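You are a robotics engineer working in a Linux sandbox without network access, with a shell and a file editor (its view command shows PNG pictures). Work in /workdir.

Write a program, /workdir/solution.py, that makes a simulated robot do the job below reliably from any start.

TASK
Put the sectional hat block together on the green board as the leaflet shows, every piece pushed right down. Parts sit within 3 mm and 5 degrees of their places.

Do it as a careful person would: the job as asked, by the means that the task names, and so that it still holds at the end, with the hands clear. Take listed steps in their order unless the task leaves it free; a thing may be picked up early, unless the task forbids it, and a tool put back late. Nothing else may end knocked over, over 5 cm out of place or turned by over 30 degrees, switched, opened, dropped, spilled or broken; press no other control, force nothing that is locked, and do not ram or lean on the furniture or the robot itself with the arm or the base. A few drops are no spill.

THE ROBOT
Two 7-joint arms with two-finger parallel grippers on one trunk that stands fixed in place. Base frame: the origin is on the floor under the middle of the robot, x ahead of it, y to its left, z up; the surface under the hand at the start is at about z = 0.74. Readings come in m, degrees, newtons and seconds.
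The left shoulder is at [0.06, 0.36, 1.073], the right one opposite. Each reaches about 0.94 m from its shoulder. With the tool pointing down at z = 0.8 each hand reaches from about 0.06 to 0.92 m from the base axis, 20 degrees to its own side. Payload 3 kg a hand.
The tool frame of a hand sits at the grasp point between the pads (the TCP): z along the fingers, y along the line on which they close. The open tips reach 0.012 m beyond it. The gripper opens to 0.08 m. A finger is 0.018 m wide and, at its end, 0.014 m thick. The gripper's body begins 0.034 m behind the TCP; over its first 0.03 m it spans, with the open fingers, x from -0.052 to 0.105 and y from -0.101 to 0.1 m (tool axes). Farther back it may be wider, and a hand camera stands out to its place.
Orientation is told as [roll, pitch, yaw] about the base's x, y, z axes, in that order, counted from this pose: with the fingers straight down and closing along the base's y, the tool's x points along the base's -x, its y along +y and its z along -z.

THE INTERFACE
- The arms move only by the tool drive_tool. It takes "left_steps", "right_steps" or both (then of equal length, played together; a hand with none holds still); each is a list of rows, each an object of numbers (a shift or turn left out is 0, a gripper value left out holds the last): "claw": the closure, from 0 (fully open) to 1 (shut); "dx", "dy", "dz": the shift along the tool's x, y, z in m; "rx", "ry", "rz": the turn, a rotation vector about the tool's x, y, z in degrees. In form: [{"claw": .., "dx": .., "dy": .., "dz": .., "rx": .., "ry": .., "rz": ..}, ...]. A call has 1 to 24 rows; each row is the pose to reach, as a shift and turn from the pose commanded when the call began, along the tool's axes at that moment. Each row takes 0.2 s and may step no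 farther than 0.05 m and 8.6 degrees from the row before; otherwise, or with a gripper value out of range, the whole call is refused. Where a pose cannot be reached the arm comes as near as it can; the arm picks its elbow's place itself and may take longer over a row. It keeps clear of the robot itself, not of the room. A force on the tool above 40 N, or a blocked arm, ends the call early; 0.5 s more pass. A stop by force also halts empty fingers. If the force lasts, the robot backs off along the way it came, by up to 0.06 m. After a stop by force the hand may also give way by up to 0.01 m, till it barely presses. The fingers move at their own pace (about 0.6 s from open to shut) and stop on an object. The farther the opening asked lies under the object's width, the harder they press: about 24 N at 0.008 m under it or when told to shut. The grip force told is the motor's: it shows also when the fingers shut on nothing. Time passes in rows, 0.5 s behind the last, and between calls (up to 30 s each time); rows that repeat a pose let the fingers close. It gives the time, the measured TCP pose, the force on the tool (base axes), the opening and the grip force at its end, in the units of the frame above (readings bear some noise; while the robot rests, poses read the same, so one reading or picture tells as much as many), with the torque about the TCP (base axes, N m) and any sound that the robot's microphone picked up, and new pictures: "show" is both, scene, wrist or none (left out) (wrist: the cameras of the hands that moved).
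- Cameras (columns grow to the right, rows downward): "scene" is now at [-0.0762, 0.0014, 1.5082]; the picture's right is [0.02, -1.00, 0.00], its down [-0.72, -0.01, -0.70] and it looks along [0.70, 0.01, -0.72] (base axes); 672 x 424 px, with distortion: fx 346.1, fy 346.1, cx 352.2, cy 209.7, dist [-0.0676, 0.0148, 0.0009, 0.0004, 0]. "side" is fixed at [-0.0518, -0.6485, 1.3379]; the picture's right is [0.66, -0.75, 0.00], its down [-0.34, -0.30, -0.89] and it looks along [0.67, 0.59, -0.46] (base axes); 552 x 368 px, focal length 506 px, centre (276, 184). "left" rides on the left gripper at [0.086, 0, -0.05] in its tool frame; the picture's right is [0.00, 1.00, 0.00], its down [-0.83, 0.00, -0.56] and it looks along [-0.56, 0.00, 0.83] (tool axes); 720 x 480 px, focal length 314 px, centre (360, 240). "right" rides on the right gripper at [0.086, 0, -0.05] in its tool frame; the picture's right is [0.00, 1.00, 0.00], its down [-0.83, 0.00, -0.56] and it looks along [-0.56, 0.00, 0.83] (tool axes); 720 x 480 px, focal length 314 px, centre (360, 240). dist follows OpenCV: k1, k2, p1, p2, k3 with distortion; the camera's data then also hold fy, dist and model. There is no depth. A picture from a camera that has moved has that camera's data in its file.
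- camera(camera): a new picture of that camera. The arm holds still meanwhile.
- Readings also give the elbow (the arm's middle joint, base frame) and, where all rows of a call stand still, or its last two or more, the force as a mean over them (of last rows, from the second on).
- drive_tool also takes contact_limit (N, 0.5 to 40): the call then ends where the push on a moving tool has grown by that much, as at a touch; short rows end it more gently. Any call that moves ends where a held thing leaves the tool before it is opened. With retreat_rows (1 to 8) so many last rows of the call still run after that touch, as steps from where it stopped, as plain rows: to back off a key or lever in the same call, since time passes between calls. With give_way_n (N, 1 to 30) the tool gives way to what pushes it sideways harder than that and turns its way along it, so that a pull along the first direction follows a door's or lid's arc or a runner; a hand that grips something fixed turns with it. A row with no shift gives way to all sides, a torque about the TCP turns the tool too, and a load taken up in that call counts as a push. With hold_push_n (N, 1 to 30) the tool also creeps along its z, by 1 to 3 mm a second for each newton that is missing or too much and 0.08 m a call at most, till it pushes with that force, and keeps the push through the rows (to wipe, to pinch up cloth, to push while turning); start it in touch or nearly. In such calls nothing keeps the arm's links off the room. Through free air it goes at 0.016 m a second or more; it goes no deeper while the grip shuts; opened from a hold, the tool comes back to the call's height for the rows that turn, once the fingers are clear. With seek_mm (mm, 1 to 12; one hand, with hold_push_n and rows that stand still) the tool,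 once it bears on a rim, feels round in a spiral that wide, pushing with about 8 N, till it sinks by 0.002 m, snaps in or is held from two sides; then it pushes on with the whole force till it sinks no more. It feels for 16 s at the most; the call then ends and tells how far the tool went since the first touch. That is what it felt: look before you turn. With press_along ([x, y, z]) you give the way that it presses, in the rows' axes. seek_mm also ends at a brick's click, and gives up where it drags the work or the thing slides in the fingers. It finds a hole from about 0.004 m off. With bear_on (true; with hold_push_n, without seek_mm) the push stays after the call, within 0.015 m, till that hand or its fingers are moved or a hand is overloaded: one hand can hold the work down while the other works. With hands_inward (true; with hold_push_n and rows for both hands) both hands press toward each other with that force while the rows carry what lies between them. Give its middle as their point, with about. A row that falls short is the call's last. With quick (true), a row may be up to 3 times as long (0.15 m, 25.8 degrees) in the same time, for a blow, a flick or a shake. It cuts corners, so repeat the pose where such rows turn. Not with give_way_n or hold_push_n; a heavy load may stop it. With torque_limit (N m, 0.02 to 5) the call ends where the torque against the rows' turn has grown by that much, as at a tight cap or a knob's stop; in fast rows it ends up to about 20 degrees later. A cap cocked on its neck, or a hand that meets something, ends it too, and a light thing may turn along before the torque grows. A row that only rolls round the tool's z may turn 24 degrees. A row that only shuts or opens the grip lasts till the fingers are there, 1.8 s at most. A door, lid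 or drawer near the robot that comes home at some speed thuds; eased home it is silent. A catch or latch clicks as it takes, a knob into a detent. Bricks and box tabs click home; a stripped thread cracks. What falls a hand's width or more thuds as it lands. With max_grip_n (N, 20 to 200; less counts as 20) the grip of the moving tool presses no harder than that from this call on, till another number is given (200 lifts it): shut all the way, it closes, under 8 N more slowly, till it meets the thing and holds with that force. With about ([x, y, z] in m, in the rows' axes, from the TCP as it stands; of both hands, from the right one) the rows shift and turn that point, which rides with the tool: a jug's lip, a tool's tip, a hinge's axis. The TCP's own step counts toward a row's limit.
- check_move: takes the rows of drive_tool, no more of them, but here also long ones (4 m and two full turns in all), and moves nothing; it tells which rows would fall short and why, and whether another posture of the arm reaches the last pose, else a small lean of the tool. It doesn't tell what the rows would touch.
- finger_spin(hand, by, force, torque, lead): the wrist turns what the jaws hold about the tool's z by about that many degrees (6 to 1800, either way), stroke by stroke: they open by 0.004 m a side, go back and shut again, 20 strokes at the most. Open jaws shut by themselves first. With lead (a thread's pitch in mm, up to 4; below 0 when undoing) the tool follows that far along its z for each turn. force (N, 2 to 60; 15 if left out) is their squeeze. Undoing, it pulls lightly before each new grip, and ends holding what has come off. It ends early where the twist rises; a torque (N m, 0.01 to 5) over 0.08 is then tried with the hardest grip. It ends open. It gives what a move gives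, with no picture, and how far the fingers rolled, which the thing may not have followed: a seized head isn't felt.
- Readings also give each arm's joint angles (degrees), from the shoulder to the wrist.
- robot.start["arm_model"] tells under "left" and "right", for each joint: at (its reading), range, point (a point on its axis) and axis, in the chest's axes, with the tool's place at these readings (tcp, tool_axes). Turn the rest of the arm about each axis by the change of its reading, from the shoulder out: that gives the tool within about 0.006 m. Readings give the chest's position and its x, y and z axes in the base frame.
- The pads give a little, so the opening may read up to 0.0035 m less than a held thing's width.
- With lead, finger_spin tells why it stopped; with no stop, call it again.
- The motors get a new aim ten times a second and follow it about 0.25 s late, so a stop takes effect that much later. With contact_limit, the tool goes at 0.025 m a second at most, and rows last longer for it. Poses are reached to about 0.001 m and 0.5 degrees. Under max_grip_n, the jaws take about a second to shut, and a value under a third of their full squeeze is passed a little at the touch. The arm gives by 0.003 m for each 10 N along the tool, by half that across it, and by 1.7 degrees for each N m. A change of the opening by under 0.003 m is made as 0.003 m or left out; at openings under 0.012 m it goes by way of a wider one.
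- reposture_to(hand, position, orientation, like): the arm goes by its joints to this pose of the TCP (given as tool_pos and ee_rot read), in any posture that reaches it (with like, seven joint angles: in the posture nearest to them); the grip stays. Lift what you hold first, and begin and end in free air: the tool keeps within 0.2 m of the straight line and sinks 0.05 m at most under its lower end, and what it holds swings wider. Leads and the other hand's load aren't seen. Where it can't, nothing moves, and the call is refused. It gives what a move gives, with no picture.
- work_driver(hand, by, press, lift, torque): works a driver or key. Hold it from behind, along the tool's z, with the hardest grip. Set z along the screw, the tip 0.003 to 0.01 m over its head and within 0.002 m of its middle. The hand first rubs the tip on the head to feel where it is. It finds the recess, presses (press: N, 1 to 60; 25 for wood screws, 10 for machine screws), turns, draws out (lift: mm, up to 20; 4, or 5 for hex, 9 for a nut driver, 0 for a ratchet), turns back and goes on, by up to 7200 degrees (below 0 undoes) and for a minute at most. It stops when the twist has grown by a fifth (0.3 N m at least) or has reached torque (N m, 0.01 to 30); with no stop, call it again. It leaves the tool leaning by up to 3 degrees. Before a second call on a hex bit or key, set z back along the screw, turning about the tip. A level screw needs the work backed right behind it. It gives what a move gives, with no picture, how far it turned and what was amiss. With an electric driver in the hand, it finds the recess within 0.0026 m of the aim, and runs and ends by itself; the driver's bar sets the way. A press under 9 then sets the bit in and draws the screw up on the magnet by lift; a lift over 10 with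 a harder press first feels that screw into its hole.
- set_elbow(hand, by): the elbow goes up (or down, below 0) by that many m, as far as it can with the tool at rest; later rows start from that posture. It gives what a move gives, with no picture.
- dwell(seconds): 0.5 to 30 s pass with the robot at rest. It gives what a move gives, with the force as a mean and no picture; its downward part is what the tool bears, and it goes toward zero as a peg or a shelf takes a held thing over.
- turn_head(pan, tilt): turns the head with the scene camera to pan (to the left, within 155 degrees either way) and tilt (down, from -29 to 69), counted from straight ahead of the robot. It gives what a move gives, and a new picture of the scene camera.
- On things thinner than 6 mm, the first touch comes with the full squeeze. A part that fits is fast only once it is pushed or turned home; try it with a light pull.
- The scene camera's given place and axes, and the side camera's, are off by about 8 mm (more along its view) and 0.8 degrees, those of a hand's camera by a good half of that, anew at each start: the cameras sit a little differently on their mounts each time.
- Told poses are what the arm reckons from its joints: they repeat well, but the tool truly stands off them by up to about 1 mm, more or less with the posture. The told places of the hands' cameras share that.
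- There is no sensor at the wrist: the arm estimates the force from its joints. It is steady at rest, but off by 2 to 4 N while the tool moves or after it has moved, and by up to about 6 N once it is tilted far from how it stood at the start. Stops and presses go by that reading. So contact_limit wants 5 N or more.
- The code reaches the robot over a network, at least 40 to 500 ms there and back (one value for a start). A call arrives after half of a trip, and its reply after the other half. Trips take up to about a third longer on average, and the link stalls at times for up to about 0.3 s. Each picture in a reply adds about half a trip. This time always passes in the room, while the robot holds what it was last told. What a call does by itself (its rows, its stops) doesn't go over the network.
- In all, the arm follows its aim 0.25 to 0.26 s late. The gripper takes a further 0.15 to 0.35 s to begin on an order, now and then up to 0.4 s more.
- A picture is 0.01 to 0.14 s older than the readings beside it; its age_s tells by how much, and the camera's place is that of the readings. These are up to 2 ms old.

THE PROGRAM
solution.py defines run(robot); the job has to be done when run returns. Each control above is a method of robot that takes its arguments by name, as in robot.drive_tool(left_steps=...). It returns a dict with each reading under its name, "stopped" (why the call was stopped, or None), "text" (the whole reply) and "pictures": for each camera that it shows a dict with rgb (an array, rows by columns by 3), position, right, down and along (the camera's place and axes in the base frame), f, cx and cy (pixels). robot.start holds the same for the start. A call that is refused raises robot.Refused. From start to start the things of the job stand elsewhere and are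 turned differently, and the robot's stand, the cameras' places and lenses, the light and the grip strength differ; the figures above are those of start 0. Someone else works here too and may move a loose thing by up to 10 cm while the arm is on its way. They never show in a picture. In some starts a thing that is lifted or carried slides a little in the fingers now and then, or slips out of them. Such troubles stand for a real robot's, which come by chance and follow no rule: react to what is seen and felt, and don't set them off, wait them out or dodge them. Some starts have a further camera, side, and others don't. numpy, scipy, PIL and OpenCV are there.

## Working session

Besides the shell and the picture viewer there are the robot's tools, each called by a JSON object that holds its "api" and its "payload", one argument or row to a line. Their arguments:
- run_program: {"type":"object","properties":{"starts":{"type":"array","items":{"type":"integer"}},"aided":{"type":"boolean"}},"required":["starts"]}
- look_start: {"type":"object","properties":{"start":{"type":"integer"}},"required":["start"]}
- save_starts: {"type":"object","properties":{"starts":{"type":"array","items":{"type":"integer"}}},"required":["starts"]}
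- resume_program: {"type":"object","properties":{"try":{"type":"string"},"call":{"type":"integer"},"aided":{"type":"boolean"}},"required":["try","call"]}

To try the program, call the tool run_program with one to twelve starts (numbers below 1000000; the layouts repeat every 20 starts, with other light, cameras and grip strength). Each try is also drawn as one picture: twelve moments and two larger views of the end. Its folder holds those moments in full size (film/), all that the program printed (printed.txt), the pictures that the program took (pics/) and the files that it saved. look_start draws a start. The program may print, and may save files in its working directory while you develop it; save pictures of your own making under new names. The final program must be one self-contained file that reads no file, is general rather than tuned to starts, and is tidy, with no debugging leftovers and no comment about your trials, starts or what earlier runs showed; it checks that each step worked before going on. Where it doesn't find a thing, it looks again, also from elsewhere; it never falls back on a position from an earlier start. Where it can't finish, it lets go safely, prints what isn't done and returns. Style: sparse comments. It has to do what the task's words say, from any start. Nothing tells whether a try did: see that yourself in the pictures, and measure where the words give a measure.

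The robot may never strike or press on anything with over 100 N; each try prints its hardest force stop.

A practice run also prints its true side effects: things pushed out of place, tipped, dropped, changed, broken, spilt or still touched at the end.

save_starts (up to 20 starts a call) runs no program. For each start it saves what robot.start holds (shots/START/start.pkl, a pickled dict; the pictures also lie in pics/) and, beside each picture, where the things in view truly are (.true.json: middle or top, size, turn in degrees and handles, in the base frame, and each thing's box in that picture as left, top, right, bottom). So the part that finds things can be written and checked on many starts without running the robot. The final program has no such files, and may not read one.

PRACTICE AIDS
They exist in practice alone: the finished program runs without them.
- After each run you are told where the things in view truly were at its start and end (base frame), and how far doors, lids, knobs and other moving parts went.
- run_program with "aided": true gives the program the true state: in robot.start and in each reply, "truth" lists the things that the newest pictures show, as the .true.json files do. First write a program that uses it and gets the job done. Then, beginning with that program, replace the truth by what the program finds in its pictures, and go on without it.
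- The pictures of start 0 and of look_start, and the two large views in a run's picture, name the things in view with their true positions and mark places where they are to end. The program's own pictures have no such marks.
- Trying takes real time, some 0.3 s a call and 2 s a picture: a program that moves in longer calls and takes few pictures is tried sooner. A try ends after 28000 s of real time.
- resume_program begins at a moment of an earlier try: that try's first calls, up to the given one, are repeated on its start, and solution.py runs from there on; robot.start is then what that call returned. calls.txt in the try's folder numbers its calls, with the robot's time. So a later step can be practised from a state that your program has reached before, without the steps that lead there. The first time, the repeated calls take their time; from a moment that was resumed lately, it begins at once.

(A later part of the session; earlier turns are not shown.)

```bash
cd /workdir && cat src/b_shapes.py && sed -n 1,200p src/h_job.py
```

```text
class Shape:
    """A kind of piece, as a stack of outlines. Its x points outward from the board's middle, and its origin lies
    under the middle of its bounding box. It may be let go up to drop above its seat; entry tells how far out
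    it comes down, and the height at which it moves over the seat."""

    def __init__(self, name, rings, wood, seats, pinches, drop, entry=(0.0, 0.02), holes=(), parts=None):
        rings = np.array(rings, float)
        self.name, self.wood, self.seats, self.drop, self.entry = name, wood, seats, drop, entry
        self.radius = (rings[..., 0].max() + rings[..., 0].min()) / 2
        self.rings = rings - [self.radius, 0, 0]
        self.corners = self.rings.reshape(-1, 3)
        self.height = self.corners[:, 2].max()
        parts = [self.rings[:, part].reshape(-1, 3) for part in parts or [slice(None)]]
        self.solids = [hull_planes(part) for part in parts]
        self.volume = sum(ConvexHull(part).volume for part in parts)
        self.holes = [(x - self.radius, y) for x, y in holes]
        self.points, self.tangents, self.faces = self.sample_edges()
        middle = self.points[np.abs(self.points[:, 1]) < 0.025]
        self.core = (middle.min(0) + middle.max(0)) / 2
        extents = zip(self.corners.min(0), self.corners.max(0))
        grid = box_corners(*(np.linspace(a, b, int((b - a) / 0.011) + 2) for a, b in extents))
        self.skin = np.vstack([self.points[::2], grid[self.contains(grid, 1e-4)]])
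        self.grasps, self.widths, self.costs = map(np.concatenate, zip(*map(self.list_grasps, pinches)))

    def turned(self, pose, rotation):
        """The pose after a turn about the piece's core."""
        return pose @ shift(*self.core) @ rotation @ shift(*-self.core)

    def contains(self, points, margin):
        return np.any([(points @ planes[:, :3].T + planes[:, 3] < margin).all(-1) for planes in self.solids], 0)

    def list_grasps(self, pinch):
        """Tool poses from all around a pinch, with the widths gripped and a cost for a small or off-centre hold."""
        tools = shift(-self.radius) @ pinch @ AROUND
        closing = tools[:, :3, 1]
        enter, leave = np.swapaxes([chords(planes - [0, 0, 0, 1e-5], apply(tools, PAD), closing[:, None])
                                    for planes in self.solids], 0, 1)
        near, far = np.where(enter < leave, enter, 1).min(0), np.where(enter < leave, leave, -1).max(0)
        first, last = near.min(1, keepdims=True), far.max(1, keepdims=True)
        share = ((near < first + 0.003) & (far > last - 0.003) & (near < far)).mean(1)
        tools[:, :3, 3] += closing * (first + last) / 2
        lever = np.linalg.norm(np.cross((tools[:, :3, 3] - self.core) * [1, 1, 0.3], closing), axis=1)
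        good = (share > 0.17) & (hand_gap(apply(inverse(tools), self.skin)) > 0.001)
        cost = 2 * (1 / share[good] - 1) ** 1.5 + (lever[good] * self.volume / 4e-6 / share[good]) ** 2
        return tools[good], (last - first)[good, 0], cost

    def sample_edges(self, spacing=0.003):
        """Points along all edges, with the edge's direction and the normals of its two faces."""
        ring, ahead = self.rings, np.roll(self.rings, -1, 1)
        walls = unit(np.cross(ahead[1:] - ring[:-1], ring[1:] - ahead[:-1]))
        cap = np.tile([0.0, 0.0, 1.0], (1, ring.shape[1], 1))
        faces = np.concatenate([-cap, walls, cap])
        groups = [(ring, ahead, faces[:-1], faces[1:]), (ring[:-1], ring[1:], walls, np.roll(walls, 1, 1))]
        samples = []
        for group in groups:
            for a, b, first, second in zip(*(g.reshape(-1, 3) for g in group)):
                count = max(1, int(np.linalg.norm(b - a) / spacing))
                samples += [(a + (b - a) * (i + 0.5) / count, unit(b - a), first, second) for i in range(count)]
        for (x, y), t in product(self.holes, np.linspace(0, 2 * np.pi, 12, endpoint=False)):
            out = np.array([np.cos(t), np.sin(t), 0])
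            samples.append(([x, y, self.height] + HOLE_RADIUS * out, np.cross(out, [0, 0, 1]), [0, 0, 1], -out))
        samples = np.array(samples, float)
        return samples[:, 0], samples[:, 1], samples[:, 2:]

    def visible(self, eye):
        """Indices of the edge points that an eye (in the piece's frame) sees, and which are on the outline."""
        facing = dots((eye - self.points)[:, None], self.faces) > 0
        outline = facing[:, 0] != facing[:, 1]
        index = np.nonzero(outline | (facing.all(1) & (dots(self.faces[:, 0], self.faces[:, 1]) < 0.55)))[0]
        if len(self.solids) > 1:
            outside = self.points[index] + 0.002 * self.faces[index].sum(1)
            index = index[~hidden(eye, outside, [(planes, np.eye(4)) for planes in self.solids])]
        return index, outline[index]


def brim_rings(inner, outer, half_angle, bevel=0.0):
    def wall(axes, inset, side):
        end = half_angle - inset / np.mean(axes)
        points = arc(*np.subtract(axes, side * inset), end - bevel / np.mean(axes), 13)
        first, last = arc(*np.subtract(axes, side * (inset + bevel)), end, 2)
        return ([first, *points, last] if bevel else points)[::side]

    levels = [(0, bevel), (bevel, 0), (BRIM_HEIGHT - bevel, 0), (BRIM_HEIGHT, bevel)][::1 if bevel else 3]
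    return [[(x, y, z) for x, y in wall(outer, inset, 1) + wall(inner, inset, -1)] for z, inset in levels]


def brim_parts(count):
    """Splits a curved outline with count points on each wall into four nearly convex parts."""
    cuts = np.linspace(0, count - 1, 5).round().astype(int)
    return [np.r_[a:b + 1, 2 * count - 1 - b:2 * count - a] for a, b in zip(cuts, cuts[1:])]


def crown_rings(axes, outline, shoulder=0.014):
    """Outlines of a cut from the crown, whose top edge is rounded; outline(a, b, z) gives one."""
    levels = [(0, 0)] + [(CROWN_HEIGHT - shoulder * (1 - np.sin(t)), shoulder * (1 - np.cos(t)))
                         for t in np.linspace(0, np.pi / 2, 5)]
    return [[(x, y, z) for x, y in outline(axes[0] - inset, axes[1] - inset, z)] for z, inset in levels]


def arc(a, b, half_angle, count):
    return [(a * np.cos(t), b * np.sin(t)) for t in np.linspace(-half_angle, half_angle, count)]


def end_outline(a, b, _):
    return arc(a, b, np.arccos(0.03 / a), 17)


def side_outline(a, b, z):
    inner = 0.0185 + 0.006 * z / CROWN_HEIGHT
    return [(inner, -0.0229)] + arc(a, b, np.arcsin(0.0229 / b), 5) + [(inner, 0.0229)]


def slip_outline(a, b, _):
    return [(x, side * b * np.sqrt(1 - (x / a) ** 2))
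            for x, side in ((0.0235, -1), (0.0295, -1), (0.0295, 1), (0.0235, 1))]


def slip_rings():
    foot, *rest = crown_rings(CROWN_AXES[::-1], slip_outline)
    return [[(x + 0.6 * (0.0265 - x), y, 0) for x, y, _ in foot], [(x, y, 0.0075) for x, y, _ in foot], *rest]


def wedge_rings():
    return [[(x, -y, z), (x, y, z), (-x, y, z), (-x, -y, z)]
            for x, y, z in ((0.0182, 0.02, 0), (0.0186, 0.0228, 0.005), (0.024, 0.0228, CROWN_HEIGHT - 0.0003))]


def pinches(axis, xs, ys, zs):
    """Tool poses that close along one of the piece's axes, on a grid given in mm."""
    closing = {"x": stance(90), "y": stance(), "z": stance(roll=90)}[axis]
    return [shift(*point / 1000) @ closing for point in box_corners(xs, ys, zs)]


def brim_pinches(a, b):
    spots = [flat_pose(a * np.cos(t), b * np.sin(t), 0, np.degrees(np.arctan2(a * np.sin(t), b * np.cos(t))))
             for t in np.linspace(-0.5, 0.5, 11)]
    return ([spot @ pinch for spot in spots for pinch in pinches("x", [0], [0], range(16, 29, 3))]
            + [spot @ pinch for spot in spots[1::2] for pinch in pinches("z", [-9, 0, 9], [0], [12])])


AROUND = np.array([turn(z=flip) @ turn(y=angle) for flip in (0, 180) for angle in range(0, 360, 6)])
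END_PINCHES = (pinches("x", [59], [0], [12, 16, 20, 52, 57, 62])
               + pinches("z", [40, 48, 56, 64], range(-40, 41, 10), [37.5]))
SIDE_PINCHES = (pinches("x", [48], [-8, 0, 8], [18, 37, 52, 57, 62]) + pinches("y", [39, 47, 55], [0], [18, 37, 52, 60])
                + pinches("z", [32, 42, 52], [-12, 0, 12], [37.5]))
WEDGE_PINCHES = (pinches("y", [-8, 0, 8], [0], [18, 37, 57, 74, 77]) + pinches("x", [0], [-8, 0, 8], [18, 37, 57])
                 + pinches("z", [-10, 0, 10], [-12, 0, 12], [37.5]))
SLIP_PINCHES = (pinches("x", [26.5], [-55, -30, -15, 0, 15, 30, 55], [8, 37, 64, 76])
                + pinches("z", [14, 16.3, 36.7, 39], [-48, -40, -30, 0, 30, 40, 48], [37.5]))

HOLE_RADIUS = 0.006
LONG_BRIM = Shape("long brim piece", brim_rings((0.076, 0.09), BRIM_AXES, 0.774, 0.0012), "light", (0, 180),
                  brim_pinches(0.0965, 0.1105), drop=0.013,
                  holes=[(0.0886, -0.0417), (0.0886, 0.0417)], parts=brim_parts(15))
SHORT_BRIM = Shape("short brim piece", brim_rings((0.0903, 0.076), (0.131, 0.1167), 0.774), "dark", (-90, 90),
                   brim_pinches(0.1105, 0.0965), drop=0.013, entry=(0.004, 0.0218),
                   holes=[(0.1013, -0.0363), (0.1013, 0.0363)], parts=brim_parts(13))
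END = Shape("crown end piece", crown_rings(CROWN_AXES[::-1], end_outline), "light", (90, -90), END_PINCHES,
            drop=0.006, entry=(-0.01, 0.0195))
SIDE = Shape("crown side piece", crown_rings(CROWN_AXES, side_outline), "light", (0, 180), SIDE_PINCHES,
             drop=0.0095, entry=(-0.003, 0.0195))
WEDGE = Shape("crown wedge", wedge_rings(), "dark", (0,), WEDGE_PINCHES, drop=0.016)
SLIP = Shape("sizing slip", slip_rings(), "red", (90, -90), SLIP_PINCHES, drop=0.014)
BOARD_CORNERS = box_corners((-0.1225, 0.1225), (-0.135, 0.135), (-BOARD_HEIGHT, 0))
LEAFLET_ORDER = (LONG_BRIM, SHORT_BRIM, END, SIDE, WEDGE, SLIP)
PEGS = [(sx * x, sy * y, height) for sx, sy in product((-1, 1), repeat=2) for x, y, height in
        ((0.0885, 0.042, 0.02), (0.0365, 0.1015, 0.02), (0.028, 0.054, 0.015), (0.048, 0, 0.015))]


class Piece:
    def __init__(self, shape, pose, seat=None):
        self.shape, self.pose, self.seat = shape, pose, seat

    def core(self):
        return apply(self.pose, self.shape.core)

    def stands(self):
        return tilt_of(self.pose) < 3 and self.pose[2, 3] < TABLE_Z + SLOT_FLOOR + 0.002

    def rests(self):
        """Whether it stands, or lies flat on the table."""
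        return self.stands() or is_near(self.pose, laid_flat(self.shape, self.pose), 0.001, 1)

    def solids(self):
        return [(planes, self.pose) for planes in self.shape.solids]


def seat_pose(board, shape, seat):
    return board @ turn(z=seat) @ shift(shape.radius)


def fits_seat(shape, seat, pose, above=0.003):
    """Whether a piece is in its seat, or up to so far above it. The wedge has play until the slips are in."""
    error = untwist(inverse(seat) @ pose)
    angle = wrap(yaw_of(inverse(seat) @ pose), 180 if shape in (WEDGE, SLIP) else 360)
    play = 0.008 if shape is WEDGE else 0.0035
    return np.hypot(*error[:2]) < play and abs(error[2]) < above and abs(angle) < 5 and tilt_of(pose) < 5


def laid_flat(shape, pose):
    """The pose in which the piece's most downward face lies on the table."""
    normals = np.vstack(shape.solids)[:, :3] @ pose[:3, :3].T
    core = shift(*apply(pose, shape.core))
    pose = core @ turn(*np.degrees(np.cross(UP, normals[normals[:, 2].argmin()]))) @ inverse(core) @ pose
    return shift(z=TABLE_Z - apply(pose, shape.corners)[:, 2].min()) @ pose


def furniture_height(board, points):
    """The table with the two leaflets behind the board (one leans back, one forward) and the cabinet beside it."""
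    ahead, aside, _ = np.moveaxis(apply(inverse(board), points), -1, 0)
    foot = 0.156 - 0.1 * np.maximum(aside - 0.15, 0)
    leaflets = np.where((aside < -0.06) & (ahead > 0.181), 1.0, 2 * (ahead - foot))
    return TABLE_Z + np.clip(leaflets, 0.115 * ((aside < -0.54) & (ahead > 0.03)), 0.27)


def edge_distance(board, points):
    """How far points are inside the working part of the table."""
    ahead, aside, _ = np.moveaxis(apply(inverse(board), points), -1, 0)
    return np.min([ahead + 0.39, aside + 0.55, 0.6 - aside], 0)



class Bench:
    """What is known of the board and the pieces, and the looking that it takes."""

    def __init__(self, robot):
        self.robot = robot
        self.arms = [Arm(robot, "left"), Arm(robot, "right")]
        self.board = None
        self.pieces = []
        self.slots = []
        self.searches = 0

    def relief(self, without=None):
        return Relief(self.board, [p for p in self.pieces if p is not without], self.slots)

    def solids(self, without=None):
        return [solid for p in self.pieces if p is not without for solid in p.solids()]

    def seated(self):
        return [p for p in self.pieces if p.seat is not None]

    def loose(self, shape):
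        return [p for p in self.pieces if p.shape is shape and p.seat is None]

    def open_seats(self, shape):
        return [seat for seat in shape.seats if all(p.shape is not shape or p.seat != seat for p in self.pieces)]

    def missing(self):
        """The kinds of the pieces whose places are not known, the most distinct first."""
        return [shape for shape in (END, LONG_BRIM, SHORT_BRIM, SIDE, SLIP, WEDGE)
                for _ in shape.seats[sum(p.shape is shape for p in self.pieces):]]

    def nearest_arm(self, place):
        return min(self.arms, key=lambda arm: np.linalg.norm(arm.shoulder[:2] - place))

    def use(self, arm):
        """Clears the way for one arm."""
        for other in self.arms:
            if other is not arm or other.is_twisted():
                other.park(self.relief(other.load and other.load.piece))

    def look_around(self, arm, target, distance, wishes):
        self.use(arm)
        relief, views = self.relief(), []
        for yaw, pitch in wishes:
            pose = arm.viewpoint(relief, target, distance, yaw * arm.sign, pitch)
            if pose is not None:
                arm.travel(relief, pose, 0.08)
                views.append(arm.look())
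        return views

    def find_board(self):
        """Finds the board with the head camera, measures it with each hand's camera and surveys the pieces."""
        for arm in self.arms:
            arm.move(moved(arm.pose, max(1.04 - arm.pose[2, 3], 0) * UP))
            arm.move(arm.rest)
        for pan, tilt in ((0, 46), (15, 55), (-15, 38), (0, 62)):
            view = View(self.robot.turn_head(pan=pan, tilt=tilt)["pictures"]["scene"])
            score, self.board = search_board(view, (0.35, -0.4), (0.9, 0.4))
            log("scene", round(score, 2), fmt(self.board))
            with suppress(Trouble):
                for arm in self.arms:
                    if arm.board is None and score > 0.3:
                        self.measure_board(arm)
                        self.survey(arm)
            if all(arm.board is not None for arm in self.arms):
                self.board = self.arms[-1].board
                return
        raise Trouble("the board is nowhere to be seen")

    def measure_board(self, arm):
        views = self.look_around(arm, self.board[:3, 3], 0.3, [(0, 0)])
        middle = self.board[:2, 3]
        score, board = search_board(views[0], middle - 0.08, middle + 0.08) if views else (0, None)
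        if score < 0.25:
            raise Trouble(f"the {arm.side} hand does not see the board")
        self.board = board
        views += self.look_around(arm, board[:3, 3], 0.25, [(0, -15), (-75, 10), (-150, 12)])
        mount, board, share = calibrate(views, board)
        log(arm.side, mm(untwist(mount)), fmt(board), round(score, 2), round(share, 2))
        if share < 0.45:
            raise Trouble(f"the {arm.side} hand's pictures of the board do not agree")
        self.board, arm.board, arm.mount, arm.balance = board, board, mount, table_tint(views, board)

    def survey(self, arm):
        views = []
        for aside, wishes in ((0.28, [(-150, 15), (-75, 15), (0, 15)]), (0.44, [(45, 5), (-30, 20), (-105, 15)])):
            views += self.look_around(arm, self.board[:3, 3] + [-0.05, aside * arm.sign, 0.03], 0.32, wishes)
        self.detect(views, self.board[:2, 3] + [-0.05, 0.36 * arm.sign], 0.3, False, 0.45)

    def scan(self, place):
        """Searches the surroundings of a place, and takes a closer look at what is unclear."""
        wishes = [(45, 10), (-30, 25), (-100, 25), (-165, 20), (-60, -20)]
        views = self.look_around(self.nearest_arm(place), np.r_[place, TABLE_Z + 0.03], 0.28, wishes)
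        for hint in self.detect(views, place, 0.2, True, 0.65 - 0.12 * self.searches):
            if self.missing():
                wishes = [(70, 5), (10, 10), (-50, 10), (-110, 10), (-170, 5), (0, -25)]
                views = self.look_around(self.nearest_arm(hint[:2]), hint, 0.21, wishes)
                self.detect(views, hint[:2], 0.13, True, 0.42)

    def settle_face(self, piece):
        """Tells the long face of a fallen slip from its short one, which takes a look straight at it."""
        arm, (x, y, z) = self.nearest_arm(piece.core()[:2]), piece.pose[:3, 0] * np.sign(piece.pose[2, 0])
        yaw, tilt = np.degrees([np.arctan2(-y, -x) if z < 0.99 else 0, np.arccos(min(z, 1))])
        views = self.look_around(arm, piece.core(), 0.19, [(yaw * arm.sign, 22 - tilt)])
        fits = [fit_piece(SLIP, piece.pose @ turn(z=flip), views, FLAT if piece.rests() else NUDGED,
                          (0.004, 0.002, 0.001, 0.001), self.solids(piece), shift(*piece.core())) for flip in (0, 180)]
        log("  face", [round(support, 2) for _, support in fits], [mm(untwist(inverse(piece.pose) @ pose))[:3] for pose, _ in fits])
        piece.pose = max(fits, key=lambda found: found[1])[0]

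    def search(self, place):
        """Scans a place, then more and more of the table until all pieces are found."""
        self.scan(place)
        grid = apply(self.board, box_corners((-0.2, 0), (-0.42, -0.21, 0, 0.21, 0.42), [0]))[:, :2]
        for spot in sorted(grid, key=lambda spot: np.linalg.norm(spot - place)):
            if self.missing():
                self.scan(spot)
        self.searches += bool(self.missing())

    def detect(self, views, middle, reach, tumbled, enough):
        """Forgets loose pieces that have left their places and finds the missing ones; returns the places
        of finds that have too little support."""
        if len(views) < 3:
            return []
        hints = []
        for piece in [p for p in self.pieces if p.seat is None and np.abs(p.core()[:2] - middle).max() < reach]:
            if sum(view.contains(view.project(piece.core()), 40) for view in views) >= 3:
                if fit_piece(piece.shape, piece.pose, views, NUDGED, (0.003, 0.002), self.solids(piece))[1] < 0.35:
                    log("  forget", piece.shape.name, fmt(piece.pose))
                    self.pieces.remove(piece)
        hull = Hull(views, self.board, middle - reach, middle + reach)
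        for piece in self.pieces:
            hull.erase(piece)
        for shape in self.missing():
            seats = [seat_pose(self.board, shape, seat) for seat in self.open_seats(shape)]
            seats = [seat for seat in seats if np.abs(seat[:2, 3] - middle).max() < reach]
            solids = [*self.solids(), (hull_planes(BOARD_CORNERS), self.board)]
            pose, support = locate(shape, hull, views, solids, self.relief() if tumbled else None, seats)
            if support > enough:
                self.pieces.append(Piece(shape, pose))
                hull.erase(self.pieces[-1])
                self.found(self.pieces[-1], support, views)
            elif support > 0.33:
                hints.append(apply(pose, shape.core))
                log("  hint", shape.name, fmt(pose), round(support, 2))
        slots = [p.pose for p in self.loose(SLIP) if p.stands()]
        self.slots = slots if len(slots) >= len(self.slots) else self.slots
        return hints


class Job(Bench):
    def __init__(self, robot):
        super().__init__(robot)
        self.piece = None
        self.last_seen = None
        self.presses, self.drags = Counter(), Counter()

    def plan(self, shape):
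        """The next move for a kind of piece; one that has fallen comes first."""
        loose, seats, plans = self.loose(shape), self.open_seats(shape), {}
        for piece in loose:
            planner = Planner(self.arms, self.board, self.relief(piece), piece)
            plans.update({(piece, seat): planner.plan(seat) for seat in seats})
        pairings = [[plans[pair] for pair in zip(loose, order)] for order in permutations(seats)]
        pairing = min(pairings, key=lambda pairing: sum(min(plan.cost, 200) for plan in pairing))
        return min(pairing, key=lambda plan: (plan.piece.stands(), plan.cost))

    def pick(self, plan):
        arm, piece, shape = plan.arm, plan.piece, plan.piece.shape
        grasp = shape.grasps[plan.grasp]
        tool, away = grasp @ SKEWS[plan.skew], way_out(piece.pose @ grasp)
        self.use(arm)
        relief, backs = self.relief(), np.arange(0.01, 0.15, 0.004)
        hands = hand_points(np.array([0, 0.03, 0.06, 0.08]))
        room = relief.clearance(moved(piece.pose @ tool, np.outer(backs, away))[:, None], hands)
        back = backs[np.argmax(np.minimum(room.min(1), 0.009))]
        arm.travel(relief, moved(piece.pose @ tool, (back + 0.08) * away), 0.08)
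        views, pose = [], piece.pose
        for extra in (0.08, 0.005):
            arm.go(moved(pose @ tool, (back + extra) * away))
            views.append(arm.look())
            pose = self.refit(piece, views)
        piece.pose = pose
        self.take(arm, piece, plan.grasp, plan.skew, back * away)

    def refit(self, piece, views, hands=()):
        """The pose of a piece that is about to be taken."""
        others, frame = [*self.solids(piece), *hands], shift(*piece.core())
        spread = FLAT if piece.rests() else NUDGED
        pose, _ = fit_piece(piece.shape, piece.pose, views, spread, (0.005, 0.003, 0.0015, 0.001), others, frame)
        _, support = fit_piece(piece.shape, pose, views[-1:], spread, (0.002, 0.001), others, frame)
        log("  pre", mm(untwist(inverse(piece.pose) @ pose)), round(support, 2))
        if support < 0.27:
            raise Trouble(f"the {piece.shape.name} is no longer in its place")
        return pose

    def take(self, arm, piece, grasp, skew, offset):
        """Slides the fingers over the piece from the offset and closes them."""
        shape, width = piece.shape, piece.shape.widths[grasp]
```

```bash
cd /workdir && cat src/e_find.py && cat src/g_plan.py
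```

```text
class Hull:
    """For each wood, the space that shows its colour from all sides."""
    CELL = 0.004

    def __init__(self, views, board, low, high):
        self.low = np.array([*low, TABLE_Z - self.CELL])
        axes = [np.arange(a, b, self.CELL) for a, b in zip(self.low, (*high, TABLE_Z + 0.2))]
        self.grid, seen = np.stack(np.meshgrid(*axes, indexing="ij"), -1), []
        for view in views:
            colours = cv2.GaussianBlur(view.rgb, (0, 0), 1.0)
            woods = np.stack([likeness(colours, wood) for wood in TINTS], -1)
            # A piece of another wood may be in front, so that counts for a little.
            woods = np.maximum(woods, 0.4 * woods.max(-1, keepdims=True)).astype(np.float32)
            woods[view.fingers > 0] = np.nan
            pixels = view.project(self.grid.reshape(len(self.grid), -1, 3))
            seen.append(np.where(view.contains(pixels, 1)[..., None], view.sample(woods, pixels), np.nan))
        self.filled = np.nan_to_num(np.sort(seen, 0)[:3].mean(0)).reshape(*self.grid.shape[:3], -1)
        self.filled[edge_distance(board, self.grid) < 0] = 0
        self.filled[self.grid[..., 2] < furniture_height(board, self.grid) - 0.001] = 0

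    def erase(self, piece):
        near = np.linalg.norm(self.grid - apply(piece.pose, piece.shape.core), axis=-1) < 0.11
        near[near] = piece.shape.contains(apply(inverse(piece.pose), self.grid[near]), 0.004)
        self.filled[near] = 0

    def score(self, shape, poses, count):
        """High where the piece's surface is in the hull and its surroundings are not."""
        some = slice(None, None, len(shape.points) // count + 1)
        points, normals = shape.points[some], unit(shape.faces[some].sum(1))
        shells = np.vstack([points - 0.002 * normals, points + 0.008 * normals])
        cells = (poses[:, :3, :3] @ shells.T + (poses[:, :3, 3] - self.low)[..., None]) / self.CELL + 0.5
        index = np.ravel_multi_index(tuple(cells.astype(int).swapaxes(0, 1)), self.grid.shape[:3], "clip")
        filled = self.filled[..., list(TINTS).index(shape.wood)]
        inside, outside = filled.ravel()[index].reshape(len(poses), 2, -1).mean(2).T
        return inside - 0.6 * outside

    def climb(self, shape, poses, freedom, rng):
        """Improves each pose by random steps; gives the scores and poses, the best first."""
        for size in np.geomspace(1.5, 0.25, 10):
            steps = rng.normal(size=(16, 6)) * freedom * size * [1, 1, 1, 1.5, 1.5, 1.5]
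            steps = np.array([np.eye(4)] + [shape.turned(np.eye(4), twist(step)) for step in steps])
            tries = poses[:, None] @ steps
            scores = self.score(shape, tries.reshape(-1, 4, 4), 100).reshape(len(poses), -1)
            poses = tries[np.arange(len(poses)), scores.argmax(1)]
        order = np.argsort(-scores.max(1))
        return scores.max(1)[order], poses[order]

    def places(self, shape, tumbled):
        """Spots where the piece may be, each with the clearly different poses that it may have there."""
        rng, count = np.random.default_rng(0), 40000 if tumbled else 15000
        filled = self.filled[..., list(TINTS).index(shape.wood)] > 0.6
        height = TABLE_Z + SLOT_FLOOR * (shape is SLIP) + shape.core[2]
        cores = self.grid[filled & (tumbled or np.abs(self.grid[..., 2] - height) < 0.6 * self.CELL)]
        if not len(cores):
            return []
        cores, turns = rng.choice(cores, count), rng.normal(size=(count, 4))
        if tumbled:
            turns[::2, :2] *= 0.25
        else:
            turns[:, :2], cores[:, 2] = 0, height
        poses = np.tile(np.eye(4), (count, 1, 1))
        poses[:, :3, :3], poses[:, :3, 3] = Rotation.from_quat(turns).as_matrix(), cores
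        poses = poses @ shift(*-shape.core)
        freedom = np.multiply(FREE, [1] * 6 if tumbled else [1, 1, 0, 0, 0, 1])
        order = np.argsort(-self.score(shape, poses, 50))
        cells = (cores[order, :2] / 0.04).round()
        best = np.concatenate([order[(cells == cell).all(1)][:25] for cell in np.unique(cells[:300], axis=0)])
        spots = []
        for score, pose in zip(*self.climb(shape, poses[best], freedom, rng)):
            core = apply(pose, shape.core)
            if score > 0.35 and len(spots) < 5 and all(np.linalg.norm(core - other) > 0.025 for other, _ in spots):
                twins = [shape.turned(pose, turn(*angles))
                         for angles in Rotation.create_group("O" if tumbled else "C4").as_rotvec(degrees=True)]
                scores, twins = self.climb(shape, np.array([pose] + twins), freedom / 2, rng)
                kept = []
                for twin in twins[scores > scores[0] - 0.13]:
                    if len(kept) < 10 and not any(is_near(twin, other, 1, 30) for other in kept):
                        kept.append(twin)
                spots.append((core, kept))
        return [poses for _, poses in spots]


FLIPS = (np.eye(4), turn(x=180), turn(y=180), turn(z=180))


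def overlap(shape, pose, solids):
    """The share of a piece that would lie inside other things."""
    points = apply(pose, shape.points - 0.003 * unit(shape.faces.sum(1)))
    inside = [(apply(inverse(at), points) @ planes[:, :3].T + planes[:, 3] < 0).all(1) for planes, at in solids]
    return np.any(inside, 0).mean()


def poses_at_seat(shape, seat, relief):
    """Poses of a piece that sticks in its seat or leans near it."""
    leaning = np.array([shape.turned(seat @ shift(x), turn(y=angle))
                        for x, angle in product((-0.045, -0.03, -0.015, 0, 0.015), (-90, -55, -25, 0, 25, 55, 90))])
    leaning = moved(leaning, np.outer(-0.003 - relief.clearance(leaning, shape.skin), UP))
    return [*leaning, *moved(seat, np.outer(np.arange(0, shape.height, 0.01), UP))]


def locate(shape, hull, views, solids, relief=None, seats=()):
    """The pose in which the pictures bear the piece out best, with its support. Given the relief,
    the piece may also have tumbled or may stick in one of the seats."""

    def refined(pose, spread):
        frame = shift(*apply(pose, shape.core))
        pose, support = fit_piece(shape, pose, views, spread, (0.008, 0.005, 0.003, 0.002, 0.002), solids, frame)
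        return pose, support - overlap(shape, pose, solids)

    def settled(pose):
        pose, support = refined(pose, FREE)
        if shape.holes and pose[2, 2] < 0:
            pose, support = refined(pose @ shift(z=shape.height) @ turn(x=180), FREE)
        flat = laid_flat(shape, pose)
        propped = relief.clearance(pose, shape.skin) < 0.004 and not is_near(pose, flat, 0.005, 4)
        readings = [(pose, support - 0.05)] if propped else []
        if is_near(pose, flat, 0.012, 12):
            readings.append(refined(flat, FLAT))
        return readings

    def rounds():
        for poses in hull.places(shape, False):
            yield [refined(pose, FLAT) for pose in poses]
        if relief:
            for poses in hull.places(shape, True):
                yield [found for pose in poses for found in settled(pose)]
            for seat in seats:
                yield [found for pose in poses_at_seat(shape, seat, relief) for found in settled(pose)]

    best = (None, 0.0)
    for fits in rounds():
        for count, turns in ((5, FLIPS[:1]), (2, FLIPS), (4, FLIPS[:1])) if relief else ():
            fits.sort(key=lambda found: -found[1])
            fits += [found for pose, _ in fits[:count] for flip in turns for found in settled(shape.turned(pose, flip))]
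        best = max([best, *fits], key=lambda found: found[1])
        if best[1] > (0.75 if relief else 0.62):
            break
    return best


class Relief:
    """Heights of all that stands on the table, widened by a few millimetres."""
    CELL = 0.002
    GRID = plane_grid((0.0, -0.9), (1.2, 0.9), 0.0, CELL)

    def __init__(self, board, pieces, slots):
        self.board = board
        self.heights = furniture_height(board, self.GRID).astype(np.float32)
        blocks = [(BOARD_CORNERS, board)]
        blocks += [(box_corners((x - 0.004, x + 0.004), (y - 0.004, y + 0.004), (0, z)), board) for x, y, z in PEGS]
        blocks += [(box_corners((-0.016, 0.016), (-0.046, 0.046), (-SLOT_FLOOR, 0.017)), slot) for slot in slots]
        for corners, pose in blocks:
            self.fill(self.heights, corners, [hull_planes(corners)], pose)
        for piece in pieces:
            self.fill(self.heights, piece.shape.corners, piece.shape.solids, piece.pose)
        disc = cv2.getStructuringElement(cv2.MORPH_ELLIPSE, (5, 5))
        self.heights = cv2.dilate(self.heights, disc)
        self.wider = cv2.dilate(self.heights, disc)

    def cells(self, points):
        index = ((points[..., :2] - self.GRID[0, 0, :2]) / self.CELL + 0.5).astype(int)
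        return np.clip(index, 0, np.array(self.heights.shape) - 1)

    def add(self, corners, pose, margin):
        corners = corners + margin * np.sign(corners - corners.mean(0))
        for heights in (self.heights, self.wider):
            self.fill(heights, corners, [hull_planes(corners)], pose)

    def fill(self, heights, corners, solids, pose):
        cells = self.cells(apply(pose, corners))
        window = tuple(slice(a, b + 1) for a, b in zip(cells.min(0), cells.max(0)))
        for planes in solids:
            bottom, top = chords(planes @ inverse(pose), self.GRID[window], UP)
            heights[window] = np.maximum(heights[window], np.where(top > bottom, top, 0))

    def gaps(self, points, wide=False):
        cells = self.cells(points)
        return points[..., 2] - (self.wider if wide else self.heights)[cells[..., 0], cells[..., 1]]

    def clearance(self, poses, points, wide=False):
        """How far each pose could sink before one of its points touches something."""
        return self.gaps(apply(poses, points), wide).min(-1)

    def fall_risk(self, poses, shape):
        """How bad it would be to lose a piece at each pose."""
        points = shape.skin[::5]
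        height = apply(poses, points)[..., 2].min(-1) - TABLE_Z
        over_things = self.clearance(poses, points, True) < height - 0.003
        near_edge = np.clip(1.5 - edge_distance(self.board, poses[..., :3, 3]) / (0.05 + height), 0, 1)
        return 10 * height * (1 + 3 * over_things + 10 * near_edge)


# An ending holds a cost for each grasp; its seat is None where the piece is only set down on the table.
Ending = namedtuple("Ending", "arm goal seat costs")
# With a skew the hand comes askew to a piece that it cannot take square; air is the piece's pose for a handover.
Plan = namedtuple("Plan", "cost piece arm grasp skew ending air", defaults=[None] * 5)
Load = namedtuple("Load", "piece held width")
SKEW_ANGLES = [(0, 0, 0)] + [(sign * x, 0, sign * z) for x, z in ((0, 15), (10, 0), (20, 0), (0, 28))
                             for sign in (1, -1)]
SKEWS = [turn(*angles) for angles in SKEW_ANGLES]


def cheapest(plans):
    return min(plans, key=lambda plan: plan.cost)


def slip_way(goal, rock, early=0.012, deeper=0.0):
    """Poses in which a slip enters its gap edge first, rights itself against the inner pieces, and then
    dips into the brim with one end (rock: 1 or -1) before the other. The table is in mm and degrees."""
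    # The columns are out, along, up, lean and rock.
    table = np.array([(3.7, 0, 81, 32, 0), (3.7, 0, 73.2, 32, 0), (-0.5, 0, 71.8, 32, 0), (-2, 0, 71, 17, 0),
                      (-1.8, 0, 68.5, 7, 0), (-1, 0, 64, 0, 0), (0, 0, 46, 0, 0), (0, -4, 30, 0, 7), (0, -4, 16, 0, 7),
                      (0, 5, 16, 0, 7), (0, 3, 15, 0, 0), (0, -0.5, 1000 * early, 0, 0)])
    table[1:4, 2] -= deeper
    steps = [np.interp(np.linspace(0, 11, 34), range(12), column) for column in table.T]
    corner = shift(-0.003, 0.071 * rock)
    return [goal @ shift(out / 1000, rock * along / 1000, up / 1000)
            @ corner @ turn(-rock * dip, -lean) @ inverse(corner) for out, along, up, lean, dip in zip(*steps)]


def way_out(tools):
    """The steepest direction in which the open fingers slide off a piece."""
    closing = tools[..., :3, 1]
    return unit(UP - closing * closing[..., 2:])


def finger_room(skew):
    return 0.012 + 0.0007 * np.linalg.norm(SKEW_ANGLES[skew])


def pose_costs(arm, tools, limit=64):
    tilt = tilt_of(tools @ TOOL_DOWN)
    return np.where(tilt < limit, (tilt / 25) ** 2 + arm.strain(tools), np.inf)


def pick_costs(arm, relief, shape, pose, skew=0):
    """What each grasp costs on a piece at the pose; the relief is without that piece."""
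    pose = moved(pose, max(TABLE_Z - apply(pose, shape.corners)[:, 2].min(), 0) * UP)
    tools = pose @ shape.grasps @ SKEWS[skew]
    cost = shape.costs / 2 + pose_costs(arm, tools)
    if skew:
        cost += 6 + 0.6 * np.linalg.norm(SKEW_ANGLES[skew])
        cost[shape.widths + finger_room(skew) > 0.085] = np.inf
        usable = np.nonzero(cost < 40)[0]
        cost[usable[hand_gap(apply(inverse(tools[usable]) @ pose, shape.skin[::2])) < 0]] = np.inf
    away = way_out(pose @ shape.grasps)
    backs = (0, 0.015, 0.04) if tilt_of(pose) > 3 else (0,)
    for back, wide, price in [(back, False, np.inf) for back in backs] + [(0, True, 1)]:
        usable = np.nonzero(cost < 40)[0]
        hands = hand_points(shape.widths[usable] + finger_room(skew))
        room = relief.clearance(moved(tools[usable], back * away[usable]), hands, wide)
        cost[usable[room < 0.001]] += price
    return np.where(cost < 40, cost, np.inf)


def release_height(relief, tools, width):
    """How far above its place a piece has to be let go, for the hand to stay clear."""
    return np.maximum(0.001 - relief.clearance(tools, hand_points(width + 0.008)), 0)


def seat_costs(arm, relief, shape, goal):
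    tools = goal @ shape.grasps
    cost = shape.costs / 2 + pose_costs(arm, tools)
    if shape is SLIP:
        ways = [np.array(slip_way(goal, rock))[::3, None] for rock in (-1, 1)]
        cost += np.min([arm.strain(way @ shape.grasps).max(0) for way in ways], 0)
    usable = np.isfinite(cost)
    early = release_height(relief, tools[usable], shape.widths[usable])
    cost[usable] += np.where(early > shape.drop, np.inf, early / 0.005)
    return cost


def free_spots(board, relief, shape):
    """Poses on the bare table in front of the board in which the piece has room around it."""
    reach = np.linalg.norm(shape.corners[:, :2], axis=1).max() + 0.02
    disc = plane_grid((-reach, -reach), (reach + 0.001, reach + 0.001), 0.001, 0.008).reshape(-1, 3)
    disc = disc[np.linalg.norm(disc[:, :2], axis=1) <= reach]
    grid = apply(board, box_corners(np.arange(-0.28, 0, 0.02), np.arange(-0.4, 0.41, 0.04), [0]))
    spots = [shift(x, y, TABLE_Z) for x, y, _ in grid]
    spots = [spot for spot in spots if relief.clearance(spot, disc) > 0]
    wishes = apply(board, [(-0.22, y, 0) for y in (0, -0.15, 0.15)])
    return [min(spots, key=lambda spot: np.linalg.norm(spot[:3, 3] - wish)) @ turn(z=yaw)
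            for wish in wishes if spots for yaw in range(0, 360, 30)]


def strokes(board, relief, piece):
    """Level shifts of a piece, first those that rub on nothing and end in the open in front of the board."""
    points = apply(piece.pose, piece.shape.skin[::3])
    around = np.array([apply(turn(z=heading), (1, 0, 0)) for heading in range(0, 360, 15)])

    def overlap(offsets):
        return np.clip(-relief.gaps(points + offsets[..., None, :]) - 0.002, 0, 0.05).mean((-1, -2))

    shifts = np.vstack([length * around for length in (0.03, 0.06, 0.1)])
    rub = overlap(shifts[:, None] * np.linspace(0.2, 1, 5)[:, None])
    crowd = overlap(shifts[:, None] + np.vstack([0.02 * around[::3], 0.045 * around[::2]]))
    ends = piece.core() + shifts
    away = np.linalg.norm((ends - apply(board, (-0.22, 0, 0)))[:, :2], axis=1)
    return shifts[np.argsort(300 * rub + 50 * crowd + away + 10 * np.maximum(0.09 - edge_distance(board, ends), 0))]


def drag_spot(relief, piece, ahead):
    """Where the fingertips go to draw a piece ahead: just behind its middle, or behind its ridge if it leans."""
    skin = apply(piece.pose, piece.shape.skin) - piece.core()
    back = min(0.012, 0.2 * np.ptp(skin[:, 2]))
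    if not piece.rests():
        in_line = skin[np.abs(skin @ np.cross(UP, ahead)) < 0.012]
        back = max(back, 0.014 - in_line[in_line[:, 2].argmax()] @ ahead)
    spot = piece.core() - back * ahead
    return spot - relief.gaps(spot + box_corners((-0.007, 0.007), (-0.007, 0.007), [0])).min() * UP


def hands_gap(first, first_width, second, second_width):
    """How far two hands on one piece keep apart, also while one of them comes or goes."""
    relative = inverse(first) @ second
    first_width, second_width = first_width + 0.01, second_width + 0.01
    return np.minimum(hand_gap(apply(relative, hand_points(second_width)), first_width),
                      hand_gap(apply(inverse(relative), hand_points(first_width)), second_width))


class Planner:
    """Finds the cheapest next move for one loose piece: straight to a seat, by way of the table,
    or from hand to hand."""

    def __init__(self, arms, board, relief, piece):
        self.arms, self.board, self.relief, self.piece, self.shape = arms, board, relief, piece, piece.shape
        self.taking = {arm: np.array([pick_costs(arm, relief, self.shape, piece.pose, skew)
                                      for skew in range(len(SKEWS))]) for arm in arms}
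        self.spots = None

    def plan(self, seat):
        goals = [(arm, seat_pose(arm.board, self.shape, seat + flip))
                 for arm in self.arms for flip in ((0, 180) if self.shape is WEDGE else (0,))]
        endings = [Ending(arm, goal, seat, seat_costs(arm, self.relief, self.shape, goal)) for arm, goal in goals]
        least = min(ending.costs.min() for ending in endings)
        plan = cheapest(map(self.with_one_hand, endings))
        if plan.cost > least + 6 and self.shape is not SLIP:
            endings += self.table_endings(endings)
            plan = cheapest(map(self.with_one_hand, endings))
        if plan.cost > least + 30:
            plan = cheapest([plan, *(self.with_handover(arm, endings) for arm in self.arms)])
        return plan

    def table_endings(self, seatings):
        if self.spots is None:
            self.spots = [(spot, {arm: pick_costs(arm, self.relief, self.shape, spot) for arm in self.arms})
                          for spot in free_spots(self.board, self.relief, self.shape)]
        return [Ending(arm, spot, None, there[arm] + 5 + min((there[end.arm] + end.costs).min() for end in seatings))
                for spot, there in self.spots for arm in self.arms]

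    def with_one_hand(self, ending):
        cost = self.taking[ending.arm] + ending.costs
        skew, grasp = np.unravel_index(cost.argmin(), cost.shape)
        return Plan(cost.min(), self.piece, ending.arm, grasp, skew, ending)

    def with_handover(self, giver, endings):
        grasps, widths = self.shape.grasps, self.shape.widths
        endings = [ending for ending in endings if ending.arm is not giver]
        onward = np.array([ending.costs for ending in endings])
        cost = self.taking[giver].min(0)[:, None] + onward.min(0) + self.shape.costs[:, None] / 2
        between = np.degrees(np.arccos(np.clip(grasps[:, :3, 2] @ grasps[:, :3, 2].T, -1, 1)))
        cost[(between < 50) | (between > 146)] = np.inf
        pairs = np.argsort((cost + (between / 50) ** 2).ravel())[:min(np.isfinite(cost).sum(), 30000)]
        plans = [Plan(np.inf, self.piece)]
        for start in range(0, len(pairs), 500):
            first, second = np.unravel_index(pairs[start:start + 500], cost.shape)
            gaps = hands_gap(grasps[first], widths[first], grasps[second], widths[second])
            for a, b, gap in zip(first[gaps > 0.001], second[gaps > 0.001], gaps[gaps > 0.001]):
                ending = endings[onward[:, b].argmin()]
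                extra, air = self.meeting(giver, a, ending.arm, b)
                extra += 15 + max(0.01 - gap, 0) / 0.002
                skew = self.taking[giver][:, a].argmin()
                plans.append(Plan(cost[a, b] + extra, self.piece, giver, a, skew, ending, air))
            if sum(np.isfinite(plan.cost) for plan in plans) > 150:
                break
        return cheapest(plans)

    def meeting(self, giver, first, taker, second):
        """The piece's best pose in the air for two grasps, each hand coming from its own side, and its cost."""
        tools = self.shape.grasps[[first, second]]
        up, left = -unit(tools[0, :3, 2] + tools[1, :3, 2]), giver.sign * unit(tools[1, :3, 2] - tools[0, :3, 2])
        frame = shift(*tools[:, :3, 3].mean(0))
        frame[:3, :3] = np.column_stack([np.cross(left, up), left, up])
        poses = MEETINGS @ inverse(frame)
        cost = MEETING_COSTS.copy()
        for arm, tool in zip((giver, taker), tools):
            cost += pose_costs(arm, poses @ tool, 74)
        for k in np.argsort(cost)[:np.isfinite(cost).sum()]:
            if min(self.relief.clearance(poses[k] @ tools, hand_points(0.08)).min(),
                   self.relief.clearance(poses[k], self.shape.skin)) > 0.02:
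                return cost[k], poses[k]
        return np.inf, None


MEETING_GRID = box_corners((0.42, 0.48), (0.87, 0.92), range(-45, 46, 15))
MEETINGS = np.array([flat_pose(x, 0, z, yaw) for x, z, yaw in MEETING_GRID])
MEETING_COSTS = (((MEETING_GRID - [0.42, 0.87, 0]) / [0.1, 0.05, 25]) ** 2).sum(1)
```

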